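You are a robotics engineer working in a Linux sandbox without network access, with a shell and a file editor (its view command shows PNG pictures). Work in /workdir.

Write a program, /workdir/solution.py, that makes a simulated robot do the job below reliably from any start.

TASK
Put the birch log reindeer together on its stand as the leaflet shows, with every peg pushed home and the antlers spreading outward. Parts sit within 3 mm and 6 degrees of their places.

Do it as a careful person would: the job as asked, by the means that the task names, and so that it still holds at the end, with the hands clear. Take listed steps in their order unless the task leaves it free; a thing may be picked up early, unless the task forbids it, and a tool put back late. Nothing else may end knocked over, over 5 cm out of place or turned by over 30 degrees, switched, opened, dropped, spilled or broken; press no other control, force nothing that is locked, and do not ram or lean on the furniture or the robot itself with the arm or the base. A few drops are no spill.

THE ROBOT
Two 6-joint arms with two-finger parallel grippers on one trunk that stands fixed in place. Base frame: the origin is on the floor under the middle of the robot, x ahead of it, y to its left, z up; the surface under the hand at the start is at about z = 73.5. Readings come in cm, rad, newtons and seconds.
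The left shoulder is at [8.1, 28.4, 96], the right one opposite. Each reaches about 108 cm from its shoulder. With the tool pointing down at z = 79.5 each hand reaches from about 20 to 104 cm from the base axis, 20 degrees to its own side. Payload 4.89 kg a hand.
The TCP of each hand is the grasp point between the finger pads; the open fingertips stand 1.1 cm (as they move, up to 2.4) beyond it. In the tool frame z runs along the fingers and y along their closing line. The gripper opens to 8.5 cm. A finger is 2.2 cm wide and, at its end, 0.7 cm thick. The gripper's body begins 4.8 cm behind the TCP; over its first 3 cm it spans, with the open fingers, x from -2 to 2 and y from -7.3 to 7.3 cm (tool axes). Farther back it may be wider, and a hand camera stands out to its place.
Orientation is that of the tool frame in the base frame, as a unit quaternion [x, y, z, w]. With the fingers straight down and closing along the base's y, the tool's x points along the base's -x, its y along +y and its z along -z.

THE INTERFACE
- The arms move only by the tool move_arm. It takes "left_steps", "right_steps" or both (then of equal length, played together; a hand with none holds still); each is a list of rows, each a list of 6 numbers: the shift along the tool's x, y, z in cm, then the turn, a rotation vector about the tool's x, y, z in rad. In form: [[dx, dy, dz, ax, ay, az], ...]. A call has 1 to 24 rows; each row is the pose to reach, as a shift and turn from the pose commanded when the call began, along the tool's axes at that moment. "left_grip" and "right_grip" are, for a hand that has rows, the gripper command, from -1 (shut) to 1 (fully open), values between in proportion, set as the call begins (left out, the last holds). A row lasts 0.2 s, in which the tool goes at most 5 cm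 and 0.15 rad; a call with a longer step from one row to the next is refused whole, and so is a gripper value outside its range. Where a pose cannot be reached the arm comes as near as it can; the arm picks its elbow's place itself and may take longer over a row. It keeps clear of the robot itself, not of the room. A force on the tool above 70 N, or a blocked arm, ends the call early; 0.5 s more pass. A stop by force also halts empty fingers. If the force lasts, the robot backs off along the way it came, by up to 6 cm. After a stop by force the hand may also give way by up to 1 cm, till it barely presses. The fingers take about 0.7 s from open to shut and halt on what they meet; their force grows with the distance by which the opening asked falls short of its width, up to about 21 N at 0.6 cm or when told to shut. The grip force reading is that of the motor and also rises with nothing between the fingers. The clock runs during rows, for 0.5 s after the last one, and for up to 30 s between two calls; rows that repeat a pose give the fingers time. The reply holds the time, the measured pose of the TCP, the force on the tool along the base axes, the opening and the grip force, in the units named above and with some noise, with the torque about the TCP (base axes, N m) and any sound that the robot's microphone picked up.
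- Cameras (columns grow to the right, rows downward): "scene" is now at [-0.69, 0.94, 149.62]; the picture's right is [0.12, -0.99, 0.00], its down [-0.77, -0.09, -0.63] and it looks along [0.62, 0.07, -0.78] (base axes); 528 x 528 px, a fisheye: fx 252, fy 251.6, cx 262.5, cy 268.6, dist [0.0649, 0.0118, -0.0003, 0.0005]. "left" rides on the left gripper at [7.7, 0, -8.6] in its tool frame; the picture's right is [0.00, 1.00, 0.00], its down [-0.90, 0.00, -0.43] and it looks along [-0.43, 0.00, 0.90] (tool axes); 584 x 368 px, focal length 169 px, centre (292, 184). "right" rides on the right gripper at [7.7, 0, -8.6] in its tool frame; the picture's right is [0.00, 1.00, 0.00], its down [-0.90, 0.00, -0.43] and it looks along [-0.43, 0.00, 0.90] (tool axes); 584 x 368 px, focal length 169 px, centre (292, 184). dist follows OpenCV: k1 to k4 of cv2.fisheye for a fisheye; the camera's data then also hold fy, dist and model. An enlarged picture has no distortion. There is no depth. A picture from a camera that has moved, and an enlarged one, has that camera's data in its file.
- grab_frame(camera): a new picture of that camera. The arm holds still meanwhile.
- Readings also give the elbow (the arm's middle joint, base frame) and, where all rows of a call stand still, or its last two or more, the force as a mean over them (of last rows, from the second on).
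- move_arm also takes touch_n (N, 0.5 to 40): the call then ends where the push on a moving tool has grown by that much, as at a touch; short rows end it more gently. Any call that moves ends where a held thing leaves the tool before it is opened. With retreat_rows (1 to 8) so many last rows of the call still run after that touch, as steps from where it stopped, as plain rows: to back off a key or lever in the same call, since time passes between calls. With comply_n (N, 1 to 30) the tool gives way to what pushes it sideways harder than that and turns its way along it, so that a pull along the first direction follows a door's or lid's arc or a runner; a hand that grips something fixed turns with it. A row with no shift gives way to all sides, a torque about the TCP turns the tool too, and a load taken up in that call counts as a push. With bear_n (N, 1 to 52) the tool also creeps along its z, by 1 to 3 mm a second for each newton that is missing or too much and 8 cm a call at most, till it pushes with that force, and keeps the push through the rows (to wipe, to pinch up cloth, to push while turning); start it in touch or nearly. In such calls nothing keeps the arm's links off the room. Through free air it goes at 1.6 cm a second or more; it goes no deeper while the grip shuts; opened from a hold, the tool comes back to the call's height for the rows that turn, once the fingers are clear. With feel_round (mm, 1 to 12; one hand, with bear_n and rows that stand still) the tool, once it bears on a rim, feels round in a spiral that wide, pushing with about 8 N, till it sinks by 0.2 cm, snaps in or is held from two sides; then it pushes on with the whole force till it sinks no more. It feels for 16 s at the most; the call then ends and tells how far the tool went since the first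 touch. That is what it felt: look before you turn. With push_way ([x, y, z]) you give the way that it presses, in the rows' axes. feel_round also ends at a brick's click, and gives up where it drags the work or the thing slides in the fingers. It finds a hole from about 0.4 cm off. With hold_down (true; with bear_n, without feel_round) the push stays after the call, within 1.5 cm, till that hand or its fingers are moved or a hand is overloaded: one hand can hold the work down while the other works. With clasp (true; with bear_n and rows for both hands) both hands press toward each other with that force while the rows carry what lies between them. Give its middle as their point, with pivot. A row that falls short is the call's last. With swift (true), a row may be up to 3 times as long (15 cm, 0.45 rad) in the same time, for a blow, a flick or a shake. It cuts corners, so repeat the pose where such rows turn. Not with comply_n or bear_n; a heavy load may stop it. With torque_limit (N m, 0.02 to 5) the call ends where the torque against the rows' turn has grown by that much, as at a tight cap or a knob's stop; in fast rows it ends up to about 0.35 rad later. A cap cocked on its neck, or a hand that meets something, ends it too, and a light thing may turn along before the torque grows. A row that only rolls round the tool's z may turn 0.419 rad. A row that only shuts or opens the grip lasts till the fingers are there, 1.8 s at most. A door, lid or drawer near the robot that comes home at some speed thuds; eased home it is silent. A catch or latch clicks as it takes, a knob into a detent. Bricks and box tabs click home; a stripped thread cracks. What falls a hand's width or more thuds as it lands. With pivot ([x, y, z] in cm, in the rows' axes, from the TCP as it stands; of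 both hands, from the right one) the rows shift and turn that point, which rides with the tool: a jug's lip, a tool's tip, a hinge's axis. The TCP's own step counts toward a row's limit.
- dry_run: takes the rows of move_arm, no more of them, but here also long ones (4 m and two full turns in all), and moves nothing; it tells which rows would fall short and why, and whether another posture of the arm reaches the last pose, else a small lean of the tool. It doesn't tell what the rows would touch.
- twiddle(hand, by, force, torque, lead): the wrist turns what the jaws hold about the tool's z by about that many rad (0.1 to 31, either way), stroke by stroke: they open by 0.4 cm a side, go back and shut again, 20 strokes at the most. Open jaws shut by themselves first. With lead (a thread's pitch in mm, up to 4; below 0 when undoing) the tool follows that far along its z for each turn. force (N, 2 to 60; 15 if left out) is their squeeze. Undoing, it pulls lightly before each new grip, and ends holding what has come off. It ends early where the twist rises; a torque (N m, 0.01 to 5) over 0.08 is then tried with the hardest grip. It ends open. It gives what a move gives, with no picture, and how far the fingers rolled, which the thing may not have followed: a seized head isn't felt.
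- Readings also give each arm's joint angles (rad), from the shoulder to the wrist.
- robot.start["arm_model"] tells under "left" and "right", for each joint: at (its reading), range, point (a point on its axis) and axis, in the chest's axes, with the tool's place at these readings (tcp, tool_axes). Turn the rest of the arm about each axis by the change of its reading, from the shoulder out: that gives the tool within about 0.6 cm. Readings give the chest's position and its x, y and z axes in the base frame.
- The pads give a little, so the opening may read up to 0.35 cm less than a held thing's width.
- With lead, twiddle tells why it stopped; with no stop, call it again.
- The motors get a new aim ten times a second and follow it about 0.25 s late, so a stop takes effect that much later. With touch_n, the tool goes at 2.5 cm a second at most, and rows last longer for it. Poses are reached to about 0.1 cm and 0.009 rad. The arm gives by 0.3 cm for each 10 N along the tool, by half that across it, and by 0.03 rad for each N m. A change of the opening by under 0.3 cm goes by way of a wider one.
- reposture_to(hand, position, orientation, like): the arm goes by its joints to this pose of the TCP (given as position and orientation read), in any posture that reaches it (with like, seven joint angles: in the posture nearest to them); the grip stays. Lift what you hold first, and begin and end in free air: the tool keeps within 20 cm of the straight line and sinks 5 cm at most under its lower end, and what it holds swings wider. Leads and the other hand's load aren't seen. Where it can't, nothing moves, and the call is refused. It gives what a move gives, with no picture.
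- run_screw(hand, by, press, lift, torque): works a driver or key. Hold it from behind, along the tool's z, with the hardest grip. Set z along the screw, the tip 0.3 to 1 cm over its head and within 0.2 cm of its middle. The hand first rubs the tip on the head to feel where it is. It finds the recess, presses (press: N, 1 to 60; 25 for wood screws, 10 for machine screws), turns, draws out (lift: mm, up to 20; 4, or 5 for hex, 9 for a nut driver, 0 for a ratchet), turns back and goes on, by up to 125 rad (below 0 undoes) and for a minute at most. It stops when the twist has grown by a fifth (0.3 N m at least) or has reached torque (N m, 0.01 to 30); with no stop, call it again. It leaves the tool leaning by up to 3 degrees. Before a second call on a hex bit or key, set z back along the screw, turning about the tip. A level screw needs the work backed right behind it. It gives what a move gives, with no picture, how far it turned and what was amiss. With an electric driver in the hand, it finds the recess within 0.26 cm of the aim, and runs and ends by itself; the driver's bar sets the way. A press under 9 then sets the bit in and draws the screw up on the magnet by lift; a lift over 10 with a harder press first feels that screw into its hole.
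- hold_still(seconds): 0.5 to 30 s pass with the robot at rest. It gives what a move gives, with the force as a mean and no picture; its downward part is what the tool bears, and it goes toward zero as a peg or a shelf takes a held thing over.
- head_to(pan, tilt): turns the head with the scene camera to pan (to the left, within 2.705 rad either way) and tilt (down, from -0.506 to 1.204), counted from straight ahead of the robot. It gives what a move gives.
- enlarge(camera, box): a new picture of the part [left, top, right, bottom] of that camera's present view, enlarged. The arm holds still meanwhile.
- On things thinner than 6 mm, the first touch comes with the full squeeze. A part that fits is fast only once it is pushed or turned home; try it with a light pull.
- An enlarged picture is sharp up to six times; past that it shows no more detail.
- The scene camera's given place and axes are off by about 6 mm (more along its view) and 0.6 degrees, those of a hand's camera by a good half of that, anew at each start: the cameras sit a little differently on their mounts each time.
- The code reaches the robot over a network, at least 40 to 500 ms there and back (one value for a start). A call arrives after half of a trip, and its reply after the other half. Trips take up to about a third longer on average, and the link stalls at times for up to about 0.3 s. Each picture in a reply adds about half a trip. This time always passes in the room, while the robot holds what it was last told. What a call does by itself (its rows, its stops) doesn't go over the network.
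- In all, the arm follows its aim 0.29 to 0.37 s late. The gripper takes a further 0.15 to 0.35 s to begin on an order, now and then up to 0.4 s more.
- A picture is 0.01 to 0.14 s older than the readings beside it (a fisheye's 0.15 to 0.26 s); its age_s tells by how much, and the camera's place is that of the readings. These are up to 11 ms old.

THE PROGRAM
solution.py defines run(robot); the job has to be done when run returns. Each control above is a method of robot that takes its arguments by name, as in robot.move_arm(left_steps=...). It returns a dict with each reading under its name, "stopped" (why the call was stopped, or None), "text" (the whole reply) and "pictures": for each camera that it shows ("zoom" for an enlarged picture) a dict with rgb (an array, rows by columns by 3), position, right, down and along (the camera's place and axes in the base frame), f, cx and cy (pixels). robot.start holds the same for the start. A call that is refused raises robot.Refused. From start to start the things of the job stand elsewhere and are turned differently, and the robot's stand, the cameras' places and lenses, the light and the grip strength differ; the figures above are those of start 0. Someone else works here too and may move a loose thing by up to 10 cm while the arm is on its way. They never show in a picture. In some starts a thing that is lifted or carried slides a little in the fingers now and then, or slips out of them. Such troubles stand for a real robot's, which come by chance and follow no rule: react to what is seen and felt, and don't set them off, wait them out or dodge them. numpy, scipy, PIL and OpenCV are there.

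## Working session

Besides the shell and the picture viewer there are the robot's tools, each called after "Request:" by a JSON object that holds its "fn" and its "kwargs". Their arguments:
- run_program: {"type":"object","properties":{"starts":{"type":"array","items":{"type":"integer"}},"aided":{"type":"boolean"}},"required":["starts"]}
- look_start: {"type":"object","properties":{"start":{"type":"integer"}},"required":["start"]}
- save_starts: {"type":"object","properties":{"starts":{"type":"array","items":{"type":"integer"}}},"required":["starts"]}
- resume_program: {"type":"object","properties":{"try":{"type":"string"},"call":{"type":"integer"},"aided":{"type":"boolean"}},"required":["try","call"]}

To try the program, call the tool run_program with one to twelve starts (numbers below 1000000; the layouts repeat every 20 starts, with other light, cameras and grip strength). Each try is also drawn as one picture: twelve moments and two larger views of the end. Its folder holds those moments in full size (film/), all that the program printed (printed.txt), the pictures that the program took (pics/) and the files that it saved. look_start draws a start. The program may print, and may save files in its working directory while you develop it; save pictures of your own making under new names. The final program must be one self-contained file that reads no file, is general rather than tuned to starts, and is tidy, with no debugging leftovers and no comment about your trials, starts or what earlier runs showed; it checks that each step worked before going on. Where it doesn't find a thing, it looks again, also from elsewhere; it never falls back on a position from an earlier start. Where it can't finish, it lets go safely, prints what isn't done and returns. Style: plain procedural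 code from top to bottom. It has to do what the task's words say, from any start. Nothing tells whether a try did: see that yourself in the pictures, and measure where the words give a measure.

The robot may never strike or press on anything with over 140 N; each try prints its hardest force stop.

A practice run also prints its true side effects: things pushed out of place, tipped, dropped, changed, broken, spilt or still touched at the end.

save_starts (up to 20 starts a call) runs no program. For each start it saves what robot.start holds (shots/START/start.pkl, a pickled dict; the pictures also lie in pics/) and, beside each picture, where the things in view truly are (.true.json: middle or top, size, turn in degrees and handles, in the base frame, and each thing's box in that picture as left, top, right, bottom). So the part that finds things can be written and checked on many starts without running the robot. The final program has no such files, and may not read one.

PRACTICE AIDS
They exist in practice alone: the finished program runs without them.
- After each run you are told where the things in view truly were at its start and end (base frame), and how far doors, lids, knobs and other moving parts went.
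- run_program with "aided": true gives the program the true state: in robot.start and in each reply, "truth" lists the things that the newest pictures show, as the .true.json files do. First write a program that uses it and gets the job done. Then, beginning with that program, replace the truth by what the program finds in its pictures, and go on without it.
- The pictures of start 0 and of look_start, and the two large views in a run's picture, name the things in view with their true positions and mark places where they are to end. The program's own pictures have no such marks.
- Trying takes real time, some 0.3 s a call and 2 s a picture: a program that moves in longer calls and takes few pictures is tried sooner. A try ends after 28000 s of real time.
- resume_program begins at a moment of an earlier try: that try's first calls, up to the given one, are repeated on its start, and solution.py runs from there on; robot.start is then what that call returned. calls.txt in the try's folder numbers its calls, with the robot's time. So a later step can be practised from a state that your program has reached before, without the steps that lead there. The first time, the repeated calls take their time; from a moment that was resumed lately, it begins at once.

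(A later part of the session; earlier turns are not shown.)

```bash
cd /workdir && cat src/50_looking.py src/70_run.py
```

```text
# ---------------------------------------------------------------- looking

SURE = 0.55
LIKELY = 0.45
ON_LEVEL = (1.0, 1.0, 0, 0, 0, 10)
LYING = (1.0, 1.0, 0.1, 3, 3, 10)
SEATED = (0.1, 0.1, 0.1, 3, 3, 3)


def camera_axes(shot):
    axes = np.eye(4)
    axes[:3, :3] = Rotation.from_matrix(np.c_[shot["right"], shot["down"], shot["along"]]).as_matrix()
    return axes


def blind_view(job, camera, pose):
    """A camera's whole view from a pose, without an image."""
    shot = job.robot.start["pictures"][camera]
    return {"pose": pose, "f": shot["f"], "centre": np.array([shot["cx"], shot["cy"]]) - 0.5,
            "size": np.array(shot["rgb"].shape[1::-1]), "hiders": [], "carrier": np.eye(4)}


def pixel_box(job, camera, points):
    """The part of a camera's picture that shows some points."""
    if camera == "scene":
        view = blind_view(job, camera, job.head)
        bent = job.robot.start["pictures"]["scene"].get("dist", np.zeros(4))
        local = apply(inverse(job.head), points)
        angle = np.arctan2(np.linalg.norm(local[:, :2], axis=1), local[:, 2])[:, None]
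        places = view["centre"] + view["f"] * unit(local[:, :2]) * angle * np.polyval(np.r_[bent[::-1], 1], angle ** 2)
    else:
        view = blind_view(job, camera, tool_pose(job, camera) @ job.mounts[camera])
        places = project(view, points)
    low, high = places.min(axis=0), places.max(axis=0)
    half = view["size"] / 2 * np.clip(((high - low) / view["size"]).max(), 1 / 6, 1)
    middle = np.clip((low + high) / 2, half, view["size"] - half)
    return [int(value) for value in np.r_[middle - half, middle + half]]


def picture(job, camera, points=None):
    """A new view from a camera, enlarged around some points if these are given."""
    if camera != "scene" and job.settled is not job.reading:
        job.settled = call(job, "hold_still", seconds=0.5)
    if points is not None:
        shot = call(job, "enlarge", camera=camera, box=pixel_box(job, camera, points))["pictures"]["zoom"]
    elif camera == "scene":
        middle = job.robot.start["pictures"]["scene"]["rgb"].shape[0] / 2
        shot = call(job, "enlarge", camera=camera, box=[int(middle * part) for part in (0.4, 0.4, 1.6, 1.6)])["pictures"]["zoom"]
    else:
        shot = call(job, "grab_frame", camera=camera)["pictures"][camera]
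    view = {"image": cv2.GaussianBlur(shot["rgb"].astype(np.float32), (0, 0), 0.9), "f": shot["f"],
            "centre": np.array([shot["cx"], shot["cy"]]) - 0.5, "size": np.array(shot["rgb"].shape[1::-1]),
            "carrier": np.eye(4), "hiders": [(gripper_shape(job, opening(job, hand)), tool_pose(job, hand))
                                             for hand in HANDS]}
    if camera == "scene":
        job.head = view["pose"] = placed_at(camera_axes(shot), shot["position"] + job.head_offset)
    else:
        view["tool"] = placed_at(camera_axes(shot) @ inverse(CAMERA_AXES), job.reading[camera + "_position"])
        view["pose"] = view["tool"] @ job.mounts[camera]
    return view


def around(job, name, pose, margin):
    """The corners of a box around a thing at a pose."""
    corners = job.kinds[name].form["corners"]
    return apply(pose, box(*np.c_[corners.min(axis=0) - margin, corners.max(axis=0) + margin]))


def views_of(job, name, views):
    """Views in which all else that is known may hide a thing."""
    others = things(job, name)
    if job.held and job.held.name != name:
        others = others + hand_bodies(job, job.held.hand)[1:]
    return [dict(view, hiders=view["hiders"] + others) for view in views]


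def refit(job, name, views, spread, slack=0.3, enough=LIKELY):
    """Corrects a thing's pose from views; tells whether it was seen there."""
    pose, score = fit(job.kinds[name].form, job.poses[name], views_of(job, name, views), spread, slack)
    if score >= enough:
        job.poses[name] = pose
    return score >= enough


def floor_under(job, point):
    """The height of the stand, the board or the table at a place."""
    stand, board = job.poses["stand"], job.poses["board"]
    if height_over(job.kinds["stand"].form, apply(inverse(stand), [point]) * [1, 1, 0] - 1.0 * UP)[0] < 0:
        return stand[2, 3]
    return board[2, 3] - BOARD_THICKNESS * (not over_board(apply(inverse(board), point)))


def recognise(job, name, view, point):
    """The pose in which a loose part best explains a view around a point, and its score."""
    sort = job.kinds[name]
    view, = views_of(job, name, [view])
    floor = shift(point[0], point[1], floor_under(job, point))
    best = (None, 0.0)
    for rests, spread in ((sort.rests[:1], ON_LEVEL), (sort.rests[1:], LYING)):
        if rests and best[1] < SURE + 0.1:
            poses = [floor @ spin @ rest for rest in rests for spin in spins(36)]
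            guesses = slide_outlines(sort.form, poses, view, 3.0, 0.3, 6)
            if guesses:
                pose, score = best_fit(sort.form, guesses, [view], spread)
                best = (pose, score) if score > best[1] + 0.03 else best
    return best


def seek_with(job, name, camera, wide, tries=5):
    """Looks for a loose part in a camera's wide view and enlarges likely spots; tells whether it was found."""
    sort = job.kinds[name]
    wide, = views_of(job, name, [wide])
    height, size = (sort.rests[0] @ shift(*sort.middle))[2, 3], sort.form["radius"]
    for spot in tinted_spots(wide, job.poses["board"], sort.tint, min(size, 4.0))[:tries]:
        eye = wide["pose"][:3, 3]
        point = spot + (eye - spot) * height / (eye[2] - spot[2])
        close = picture(job, camera, point + box(*[(-size - 1, size + 1)] * 2, (-2, 2)))
        pose, score = recognise(job, name, close, point)
        if score >= SURE:
            job.poses[name] = pose
            return True
    return False


def nearer_hand(point):
    return "left" if point[1] > 0 else "right"


def look_down_on(job, hand, point, distance=11.0):
    """Brings a hand's camera over a point, turning the hand as little as it can."""
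    now = tool_pose(job, hand)
    heading = np.degrees(np.arctan2(-now[1, 0], -now[0, 0]))
    for rise, twist in product((0, 6, 14), (0, 45, -45, 90, -90, 135, -135, 180)):
        pose = shift(*point) @ turn(z=heading + twist) @ DOWN @ shift(-1.0, 0, -distance - rise)
        bodies = things(job)
        if in_reach(job, hand, pose, bodies) and room(job, hand_bodies(job, hand, pose), bodies) > TRAVEL_ROOM + 0.2:
            poses = find_way(job, hand, pose)
            if poses:
                return take_way(job, hand, poses)
    raise Trouble(f"the {hand} hand finds no place to look from")


def seek(job, name):
    """Finds a loose part anew: with the head camera, and failing that with the hand cameras over the board."""
    job.poses.pop(name, None)
    for hand in HANDS:
        park(job, hand)
    if seek_with(job, name, "scene", picture(job, "scene")):
        return
    for x, y in product((-30, -10, 30, 10), (-10, 8)):
        point = apply(job.poses["board"], [x, y, 0])
        hand = nearer_hand(point)
        park(job, OTHER[hand])
        look_down_on(job, hand, point, 26.0)
        if seek_with(job, name, hand, picture(job, hand), tries=3):
            return
    raise Trouble(f"the {name} is nowhere to be seen")


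def find_fixtures(job):
    """Finds the stand, the board with its holders and the leaflet with the head camera; gives its view."""
    top = TABLE_HEIGHT + BOARD_THICKNESS + STAND_HEIGHT

    def locate(name, poses, view, reach):
        form = job.kinds[name].form
        guesses = slide_outlines(form, poses, view, reach, 0.6, 3)
        pose, score = best_fit(form, guesses, [view], ON_LEVEL, 0.6) if guesses else (None, 0.0)
        if score >= LIKELY:
            job.poses[name] = pose
        return score >= LIKELY

    for pan, tilt in ((0.0, 1.0), (0.4, 0.95), (-0.4, 0.95), (0.0, 0.75)):
        job.poses.clear()
        call(job, "head_to", pan=pan, tilt=tilt)
        call(job, "hold_still", seconds=0.5)
        view = picture(job, "scene")
        eye, sight = view["pose"][:3, 3], view["pose"][:3, 2]
        middle = shift(*eye + sight * (top - eye[2]) / sight[2])
        if not locate("stand", [middle @ spin for spin in spins(36)[:18]], view, 27):
            continue
        under = job.poses["stand"] @ shift(z=-STAND_HEIGHT)
        if not locate("board", [under @ turn(z=a + b) for a in (0, 180) for b in range(-6, 7, 3)], view, 12):
            continue
        if locate("leaflet", [job.poses["board"] @ shift(y=16) @ turn(z=a) for a in range(-15, 16, 3)], view, 9):
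            job.poses["stand"] = most_like(job.poses["stand"], job.poses["board"], job.kinds["stand"].alike)
            return view
    raise Trouble("the stand, the board and the leaflet are not all to be seen")


def most_like(pose, model, alike):
    """Of the poses in which a thing looks the same, the one that is turned most like a model."""
    return min((pose @ each for each in alike), key=lambda each: apart(each, model)[1])


def sight_holes(job, hand):
    """Views of the stand from several poses of a hand, each with the pixel places of the four holes."""
    stand = job.kinds["stand"].form
    hole = shape([turned_wood((0.2, -1), (0.2, -0.5), sides=4)], [(ring(0.41), UP)])
    side = 1 if hand == "left" else -1
    sightings = []
    for twist, tilt, point in ((0, 0, (-2, 0, 19)), (0, 25, (-1, 0, 11)), (70, 0, (0, 0, 8)), (0, -22, (0, 0, 11)),
                               (-70, 0, (-1, 0, 10)), (0, 0, (-2, -20 * side, 10))):
        pose = shift(*job.poses["stand"][:3, 3]) @ turn(z=twist) @ turn(y=tilt) @ DOWN @ inverse(shift(*point))
        poses = find_way(job, hand, pose)
        if poses is None:
            continue
        take_way(job, hand, poses)
        view = picture(job, hand, apply(job.poses["stand"], ring(1) * [10, 6.5, 0]))
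        guesses = slide_outlines(stand, [job.poses["stand"]], view, 2.7, 0.3, 1)
        if not guesses:
            continue
        seen = fit(stand, guesses[0], [view], (1, 1, 0.5, 0, 0, 2), 0.3)[0]
        holes = [fit(hole, seen @ shift(*place), [view], (0.2, 0.2, 0, 0, 0, 0), 0.08) for place in LEG_HOLES]
        if min(score for _, score in holes) >= LIKELY:
            sightings.append((hand, view, np.array([project(view, found[:3, 3]) for found, _ in holes])))
    if len(sightings) < 4:
        raise Trouble(f"the {hand} camera has not seen the stand's holes often enough")
    return sightings


def calibrate(job):
    """Finds how the hand cameras sit on their mounts, and with that where the stand truly is."""
    sightings = []
    for hand in HANDS:
        sightings += sight_holes(job, hand)
        park(job, hand)

    def unpack(values):
        mounts = {hand: job.mounts[hand] @ from_row(values[6 * i:6 * i + 6]) for i, hand in enumerate(HANDS)}
        return mounts, nudged(job.poses["stand"], np.r_[values[12:15], 0, 0, values[15]])

    def misses(values):
        mounts, stand = unpack(values)
        seen = [project(dict(view, pose=view["tool"] @ mounts[hand]), apply(stand, LEG_HOLES)) - places
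                for hand, view, places in sightings]
        return np.r_[np.ravel(seen), values[:12] * np.tile([1, 1, 1, 30, 30, 30], 2)]

    solution = least_squares(misses, np.zeros(16), loss="soft_l1")
    if np.median(np.abs(solution.fun)) > 1.0:
        raise Trouble("the hand cameras' views of the stand do not agree")
    job.mounts, stand = unpack(solution.x)
    job.head_offset = stand[:3, 3] - job.poses["stand"][:3, 3]
    job.poses = {name: shift(*job.head_offset) @ pose for name, pose in job.poses.items()}
    job.poses["stand"] = stand


def watch(job, hand, bodies, hiders, own_eye=None):
    """Brings a hand to where its camera sees the most of some bodies from the side, across another eye's sight."""
    point = apply(bodies[0][1], [0, 0, 0])
    side = 1 if hand == "left" else -1
    now, standing = tool_pose(job, hand), things(job) + hiders
    offers = []
    for spin, across, (out, down) in product(spins(18), (1, -1), ((20, 5), (23, 10))):
        pose = shift(*point) @ spin @ DOWN @ inverse(shift(-2, across * out, down))
        away = unit(pose[:2, 3] - point[:2])
        if side * away[1] < -0.1 or apart(pose, now)[1] > 125:
            continue
        view = blind_view(job, hand, pose @ job.mounts[hand])
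        seen = 1.0
        for form, at in bodies:
            others = [body for body in standing + bodies if body[1] is not at]
            seen *= outline(form, at, dict(view, hiders=others))[2].sum() + 1
        if own_eye is not None:
            seen *= np.sin(np.radians(angle_between(own_eye - point, view["pose"][:3, 3] - point))) ** 2
        offers.append((np.log(seen + 1e-6) + 0.3 * side * away[1] - 0.02 * out - 0.002 * apart(pose, now)[1], pose))
    for _, pose in sorted(offers, key=lambda offer: -offer[0])[:25]:
        if in_reach(job, hand, pose, standing) and room(job, hand_bodies(job, hand, pose), standing) > 1.8:
            poses = find_way(job, hand, pose)
            if poses:
                return take_way(job, hand, poses)
    raise Trouble(f"the {hand} hand finds no place to watch from")


# ---------------------------------------------------------------- the job


def new_job(robot):
    sorts = kit()
    steps = {name: SimpleNamespace(sort=sort, host=host, seat=seat, home=home)
             for name, sort, host, seat, home in leaflet_steps()}
    job = SimpleNamespace(robot=robot, reading=robot.start, settled=None, steps=steps, poses={}, mounted=[], held=None,
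                          kinds={**sorts, **{name: sorts[step.sort] for name, step in steps.items()}}, grippers={},
                          arms={hand: read_arm(robot.start, hand) for hand in HANDS}, head=None, head_offset=np.zeros(3),
                          mounts={hand: shift(*CAMERA_PLACE) @ CAMERA_AXES for hand in HANDS})
    job.aims = {hand: tool_pose(job, hand) for hand in HANDS}
    return job


def survey(job):
    """Finds all things on the board and calibrates the hand cameras."""
    for hand in HANDS:
        slide(job, hand, placed_at(tool_pose(job, hand), [*tool_pose(job, hand)[:2, 3], 110]), 3.0)
        park(job, hand)
    wide = find_fixtures(job)
    for name, step in job.steps.items():
        if step.home is not None:
            job.poses[name] = home_of(job, name)
    for name, step in job.steps.items():
        if step.home is None:
            seek_with(job, name, "scene", wide)
    calibrate(job)


def assemble(job):
    for name in job.steps:
        for attempt in range(4):
            try:
                if name not in job.poses:
                    seek(job, name)
                mount(job, nearer_hand(job.poses[name][:3, 3]), name)
                break
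            except Trouble as trouble:
                print(f"Trying again: {trouble}.")
                if job.held:
                    raise
        else:
            raise Trouble(f"the {name} could not be put in")


def run(robot):
    job = new_job(robot)
    try:
        survey(job)
        assemble(job)
        for hand in HANDS:
            park(job, hand)
    except Trouble as trouble:
        print(f"Stopping: {trouble}.")
    missing = [name for name in job.steps if name not in job.mounted]
    print("Not done: " + ", ".join(missing) + "." if missing else "The reindeer is complete.")
```

```bash
cd /workdir && cat src/60_handling.py see.py dev2.py
```

```text
# ---------------------------------------------------------------- handling

IN_HAND = (0.4, 0.1, 0.5, 3, 8, 3)
HOVER = 1.3


def seat_of(job, name):
    """Where a part belongs: on its host as last seen, and square with the stand."""
    step = job.steps[name]
    return placed_at(planned_pose(job, name), (job.poses[step.host] @ step.seat)[:3, 3])


def planned_pose(job, name):
    """Where a thing stands in the finished reindeer."""
    if name == "stand":
        return job.poses["stand"]
    return planned_pose(job, job.steps[name].host) @ job.steps[name].seat


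def home_of(job, name):
    """A part's seat in the board's holders, if it has one."""
    home = job.steps[name].home
    return None if home is None else job.poses["board"] @ home


def seat_it_is_in(job, name):
    """The holder or the place on the reindeer that a part's peg is in, or None if it lies loose."""
    pose, step = job.poses[name], job.steps[name]
    seats = [home_of(job, name), seat_of(job, name) if step.host == "stand" or step.host in job.mounted else None]
    for seat in seats:
        if seat is not None:
            distance, twist = apart(most_like(pose, seat, job.kinds[name].alike), seat)
            if distance < job.kinds[name].peg and twist < 20:
                return seat
    return None


def free_opening(job, pose, width, gaps, bodies, needed):
    """The widest opening with which the fingers come to a pose and go from it clear of the bodies, or None."""
    if room(job, [(gripper_shape(job, width), pose)], bodies) < needed:
        return None
    for gap in gaps:
        hand = gripper_shape(job, width + 2 * gap)
        if all(room(job, [(hand, pose @ shift(z=-back))], bodies) >= needed for back in (0, 1, 2, 3.5, 5)):
            return min(width + 2 * gap, WIDEST)
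    return None


def grasps_on(job, name):
    """All ways to take a part as it lies: (cost, tool pose in the part's frame, width)."""
    pose = job.poses[name]
    floor = floor_under(job, pose[:3, 3])
    for (grip, width, depth, rank), pitch, swap in product(job.kinds[name].grips, range(-180, 180, 15), spins(2)):
        grasp = grip @ turn(y=pitch) @ swap
        tilt = lean(pose @ grasp)
        if tilt < 62 and abs((pose @ grasp)[2, 1]) < 0.75:
            tips = apply(pose @ grasp, box((-1.1, 1.1), (-width / 2 - 0.72, width / 2 + 0.72), [depth]))
            short = max(0.0, floor + 0.2 - tips[:, 2].min()) / np.cos(np.radians(tilt))
            if short < depth + 0.7:
                yield rank + (tilt / 20) ** 2 + 0.3 * short, grasp @ shift(z=depth - short - fingertip(width)), width


def plans_for(job, hand, name, seat):
    """Ways for a hand to take a part and put it into a seat, the best first: (grasp, width, opening, alike turn)."""
    sort, pose, now = job.kinds[name], job.poses[name], tool_pose(job, hand)
    others = things(job, name)
    seats = np.array([seat @ each for each in sort.alike])
    offers = []
    for cost, grasp, width in grasps_on(job, name):
        cost += apart(now, pose @ grasp)[1] / 200
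        for i in np.flatnonzero((seats @ grasp)[:, 2, 2] < -np.cos(np.radians(62))):
            ending = seats[i] @ grasp
            offers.append((cost + (lean(ending) / 20) ** 2 + apart(ending, DOWN)[1] / 200, grasp, width, i))
    offers.sort(key=lambda offer: offer[0])
    for needed in (0.3, 0.12):
        openings = {}
        for _, grasp, width, i in offers[:1500]:
            if id(grasp) not in openings:
                start = pose @ grasp
                wide = free_opening(job, start, width, (1.1, 0.7, 0.35), others, needed)
                itself = wide and room_between([(gripper_shape(job, width + 0.5), start)], [(sort.form, pose)]) > 0
                openings[id(grasp)] = wide if itself and in_reach(job, hand, start, others) else None
            ending = seats[i] @ grasp
            if openings[id(grasp)] and free_opening(job, ending, width, (0.3,), others, needed) \
                    and in_reach(job, hand, ending, others):
                yield grasp, width, openings.pop(id(grasp)), sort.alike[i]
                openings[id(grasp)] = None


def look_at_part(job, hand, name, earlier=()):
    """Measures a part that is to be taken; gives the view, or None if the part is not where it was."""
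    view = picture(job, hand, around(job, name, job.poses[name], 1.0))
    seated = seat_it_is_in(job, name) is not None
    if earlier:
        spread = (0.3, 0.3, 0.1, 3, 3, 5)
        alone = fit(job.kinds[name].form, job.poses[name], views_of(job, name, [view]), (0.1, 0.1, 0, 0, 0, 1), 0.15)
        return view if alone[1] >= LIKELY and refit(job, name, [*earlier, view], spread, 0.15) else None
    if seated:
        return view if refit(job, name, [view], (0.4, 0.4, 0, 2, 2, 2), 0.4) else None
    pose, score = recognise(job, name, view, apply(job.poses[name], job.kinds[name].middle))
    if score < SURE:
        return None
    job.poses[name] = pose
    return view


def close_in_on(job, hand, name):
    """Looks at a part and its neighbours from above; seeks it if it is not where it was. Gives a view of it."""
    for _ in range(3):
        if name not in job.poses:
            seek(job, name)
        park(job, OTHER[hand])
        look_down_on(job, hand, apply(job.poses[name], job.kinds[name].middle))
        wide = picture(job, hand)
        for other in ("board", "leaflet", *job.steps):
            if other in job.poses and other != name and other not in job.mounted and \
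                    room_between([(job.kinds[name].form, job.poses[name])], [(job.kinds[other].form, job.poses[other])], 9) < 9:
                refit(job, other, [wide], (0.3, 0.3, 0, 0, 0, 0.5), 0.4, SURE)
        view = look_at_part(job, hand, name)
        if view is not None:
            return view
        del job.poses[name]
        seek_with(job, name, hand, wide, tries=2)
    raise Trouble(f"the {name} cannot be made out from close by")


def pick(job, hand, name, seat):
    """Takes a part so that it can go into a seat, and lifts it clear. Gives the alike turn it is to go in with."""
    sort = job.kinds[name]
    views = [close_in_on(job, hand, name)]
    for count, (grasp, width, wide, alike) in enumerate(plans_for(job, hand, name, seat)):
        set_opening(job, hand, wide)
        poses = find_way(job, hand, job.poses[name] @ grasp @ shift(z=-5), job.poses[name] @ grasp)
        if poses or count > 8:
            break
    else:
        poses = None
    if not poses:
        raise Trouble(f"the {hand} hand has no way to take the {name}")
    take_way(job, hand, poses)
    if look_at_part(job, hand, name, views) is None:
        raise Trouble(f"the {name} has moved")
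    stopped = slide(job, hand, job.poses[name] @ grasp, touch_n=5)
    if stopped or look_at_part(job, hand, name, views) is None:
        slide(job, hand, tool_pose(job, hand) @ shift(z=-5))
        raise Trouble(f"the fingers did not get round the {name}: {stopped or 'it has moved'}")
    holder = seat_it_is_in(job, name)
    set_opening(job, hand, 0)
    if abs(opening(job, hand) - width + 0.1) > 0.35:
        set_opening(job, hand, wide)
        slide(job, hand, tool_pose(job, hand) @ shift(z=-5))
        raise Trouble(f"the fingers did not close on the {name} as they should")
    tool = tool_pose(job, hand)
    job.held = SimpleNamespace(hand=hand, name=name, width=width, pose=inverse(tool) @ job.poses.pop(name))
    if holder is not None:
        slide(job, hand, shift(*holder[:3, 2] * (sort.peg + HOVER)) @ tool, 0.5, touch_n=10)
    slide(job, hand, shift(z=2.0) @ tool_pose(job, hand), touch_n=10)
    check_hold(job)
    return alike


def look_at_held(job, points):
    """Measures how the part sits in the fingers with both hand cameras; gives their views."""
    held = job.held
    form = job.kinds[held.name].form
    views = [picture(job, hand, points) for hand in (held.hand, OTHER[held.hand])]
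    check_hold(job)
    carried = [dict(view, carrier=views[0]["tool"]) for view in views_of(job, held.name, views)]
    pose, score = fit(form, held.pose, carried, IN_HAND)
    if score < SURE or apart(pose, held.pose)[0] > 0.3:
        slips = [shift(x, 0, z) @ shift(z=1) @ turn(y=pitch) @ shift(z=-1) @ held.pose
                 for x, z, pitch in product((-0.6, 0, 0.6), (0, 0.8), (-14, 0, 14))]
        pose, score = max((pose, score), best_fit(form, slips, carried, IN_HAND, 0.4), key=lambda found: found[1])
    if score < LIKELY - 0.05:
        raise Trouble(f"the {held.name} cannot be made out in the fingers")
    held.pose = pose
    return views


def push_home(job, target, alike):
    """Lines the held part up with a seat by sight and pushes it in; target() gives the seat as last seen."""
    held = job.held
    hand, name, sort = held.hand, held.name, job.kinds[held.name]
    host = job.steps[name].host

    def tool_at(height, aside=(0, 0)):
        return target() @ shift(*aside, height) @ alike @ inverse(held.pose)

    def look():
        points = np.vstack([around(job, name, tool_pose(job, hand) @ held.pose, 0.6),
                            apply(target(), box((-2, 2), (-2, 2), (-2, 0)))])
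        views = look_at_held(job, points)
        return views, (inverse(target()) @ views[0]["tool"] @ held.pose @ inverse(alike))[2, 3]

    travel(job, hand, tool_at(sort.peg + HOVER + 0.7))
    own_eye = (tool_pose(job, hand) @ job.mounts[hand])[:3, 3]
    watch(job, OTHER[hand], [hand_bodies(job, hand)[1], (job.kinds[host].form, job.poses[host])],
          hand_bodies(job, hand)[:1], own_eye)
    for aside in ((0, 0), (0, 0), (0.07, 0), (-0.07, 0), (0, 0.07), (0, -0.07)):
        for _ in range(4):
            views, _ = look()
            refit(job, host, views, (0.05, 0.05, 0.02, 0.3, 0.3, 0.5), 0.12)
            distance, twist = apart(tool_pose(job, hand), tool_at(sort.peg + HOVER))
            if distance < 0.3 and twist < 2:
                break
            travel(job, hand, tool_at(sort.peg + HOVER))
        slide(job, hand, tool_at(sort.peg + 0.3, aside), 0.4, touch_n=3)
        way = [tool_at(height, aside) for height in np.arange(sort.peg + 0.15, -0.21, -0.1)]
        follow(job, hand, way, touch_n=5)
        check_hold(job)
        if look()[1] < 0.12:
            return
        slide(job, hand, shift(*target()[:3, 2] * (sort.peg + HOVER) / 2) @ tool_pose(job, hand), 0.5)
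        slide(job, hand, tool_at(sort.peg + HOVER), 0.5)
        check_hold(job)
    raise Trouble(f"the {name} does not go in")


def let_go(job):
    """Opens the fingers as far as there is room and draws the hand back."""
    held = job.held
    tool = tool_pose(job, held.hand)
    wide = free_opening(job, tool, held.width, (0.8, 0.5), things(job), 0.1) or held.width + 0.6
    set_opening(job, held.hand, wide)
    job.poses[held.name], job.held = tool @ held.pose, None
    slide(job, held.hand, tool @ shift(z=-5.5), touch_n=5)


def sits_right(job, name):
    """Whether a part, as last seen, is home on its host."""
    distance, twist = apart(job.poses[name], seat_of(job, name))
    return distance < 0.15 and twist < 6


def mount(job, hand, name):
    """Takes a part, pushes it into its place and checks that it stays there."""
    alike = pick(job, hand, name, seat_of(job, name))
    push_home(job, lambda: seat_of(job, name), alike)
    let_go(job)
    job.poses[name] = most_like(job.poses[name], seat_of(job, name), job.kinds[name].alike)
    views = [picture(job, camera, around(job, name, job.poses[name], 0.8)) for camera in HANDS]
    if not refit(job, name, views, SEATED, 0.2):
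        raise Trouble(f"the {name} has not stayed in its place")
    if not sits_right(job, name):
        raise Trouble(f"the {name} does not sit right")
    job.mounted.append(name)
# see.py run_dir "fit ids" [scale]   |  see.py run_dir v "view ids"
exec(open('/workdir/dev2.py').read())
D=pickle.load(open(f'/workdir/runs/{sys.argv[1]}/dbg.pkl','rb'))
class J: grippers={}
K=kit(); ST={s[0]:s[1] for s in leaflet_steps()}
def form(n): return K[ST.get(n,n)].form
def view(i,carrier=np.eye(4),name=None):
    v=dict(D['views'][i]); v['image']=cv2.imdecode(v['jpg'],1).astype(np.float32); v['carrier']=carrier
    v['hiders']=[(gripper_shape(J,w),T) for w,T in v['hands']]+[(form(n),T) for n,T in v['poses'].items() if name and ST.get(n,n)!=name]
    return v
if __name__=='__main__' and len(sys.argv)>2:
    ims=[]
    if sys.argv[2]=='v':
        for i in eval(sys.argv[3]): ims.append(draw(view(i),[],float(sys.argv[4]) if len(sys.argv)>4 else .7,False,str(i)))
    else:
        for k in eval(sys.argv[2]):
            f=D['fits'][k]
            for i,c in f['views']: ims.append(draw(view(i,c,f['name']),[(K[f['name']].form,f['pose'])],float(sys.argv[3]) if len(sys.argv)>3 else 1,True,'f%d v%d %.2f'%(k,i,f['score'])))
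    sheet(ims)
import glob,pickle,sys,time,json
for f in sorted(glob.glob('/workdir/src/*.py')): exec(compile(open(f).read(),f,'exec'))
np.set_printoptions(precision=3,suppress=True,linewidth=170)
from PIL import Image, ImageDraw
def draw(view,items,scale=1.5,crop=True,text=''):
    im=np.clip(view['image'],0,255); allp=[]
    im=(255*(im/255)**0.7).astype(np.uint8)
    im=cv2.resize(im,None,fx=scale,fy=scale,interpolation=cv2.INTER_CUBIC)
    for form,pose in items:
        T=view['carrier']@pose; p,_,_=outline(form,T,view)
        if not len(p): continue
        uv=(project(view,apply(T,p))+.5)*scale-.5; allp.append(uv)
        for u in uv: cv2.rectangle(im,(int(round(u[0])),int(round(u[1]))),(int(round(u[0]))+(scale>1.6),int(round(u[1]))+(scale>1.6)),(0,255,255),-1)
    if crop and allp:
        a=np.vstack(allp); l,t=np.maximum(a.min(0)-30,0).astype(int); r,b=(a.max(0)+30).astype(int); im=im[t:b,l:r].copy()
    if text: cv2.putText(im,text,(2,12),0,.42,(255,255,0))
    return im
def sheet(ims,out='/workdir/pics/a.png',W=1700):
    x=y=h=0; pos=[]
    for im in ims:
        if x+im.shape[1]>W and x: x=0;y+=h;h=0
        pos.append((x,y)); x+=im.shape[1]+2; h=max(h,im.shape[0]+2)
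    M=np.zeros((y+h,max(p[0]+i.shape[1] for p,i in zip(pos,ims)),3),np.uint8)
    for (x,y),im in zip(pos,ims): M[y:y+im.shape[0],x:x+im.shape[1]]=im
    Image.fromarray(M).save(out)
def rawview(s):
    T=shift(*s['position']); T[:3,:3]=Rotation.from_matrix(np.c_[s['right'],s['down'],s['along']]).as_matrix()
    return dict(image=cv2.GaussianBlur(s['rgb'].astype(np.float32),(0,0),.9),pose=T,f=s['f'],centre=np.array([s['cx'],s['cy']])-.5,size=np.array(s['rgb'].shape[1::-1]),hiders=[],carrier=np.eye(4))
def truth(n):
    T={}
    for c in ('scene','left','right'):
        for t in json.load(open(f'/workdir/shots/{n%20}/pics/000_{c}.true.json'))['things']: T[t['name'].split()[-1]]=t
    return T
```

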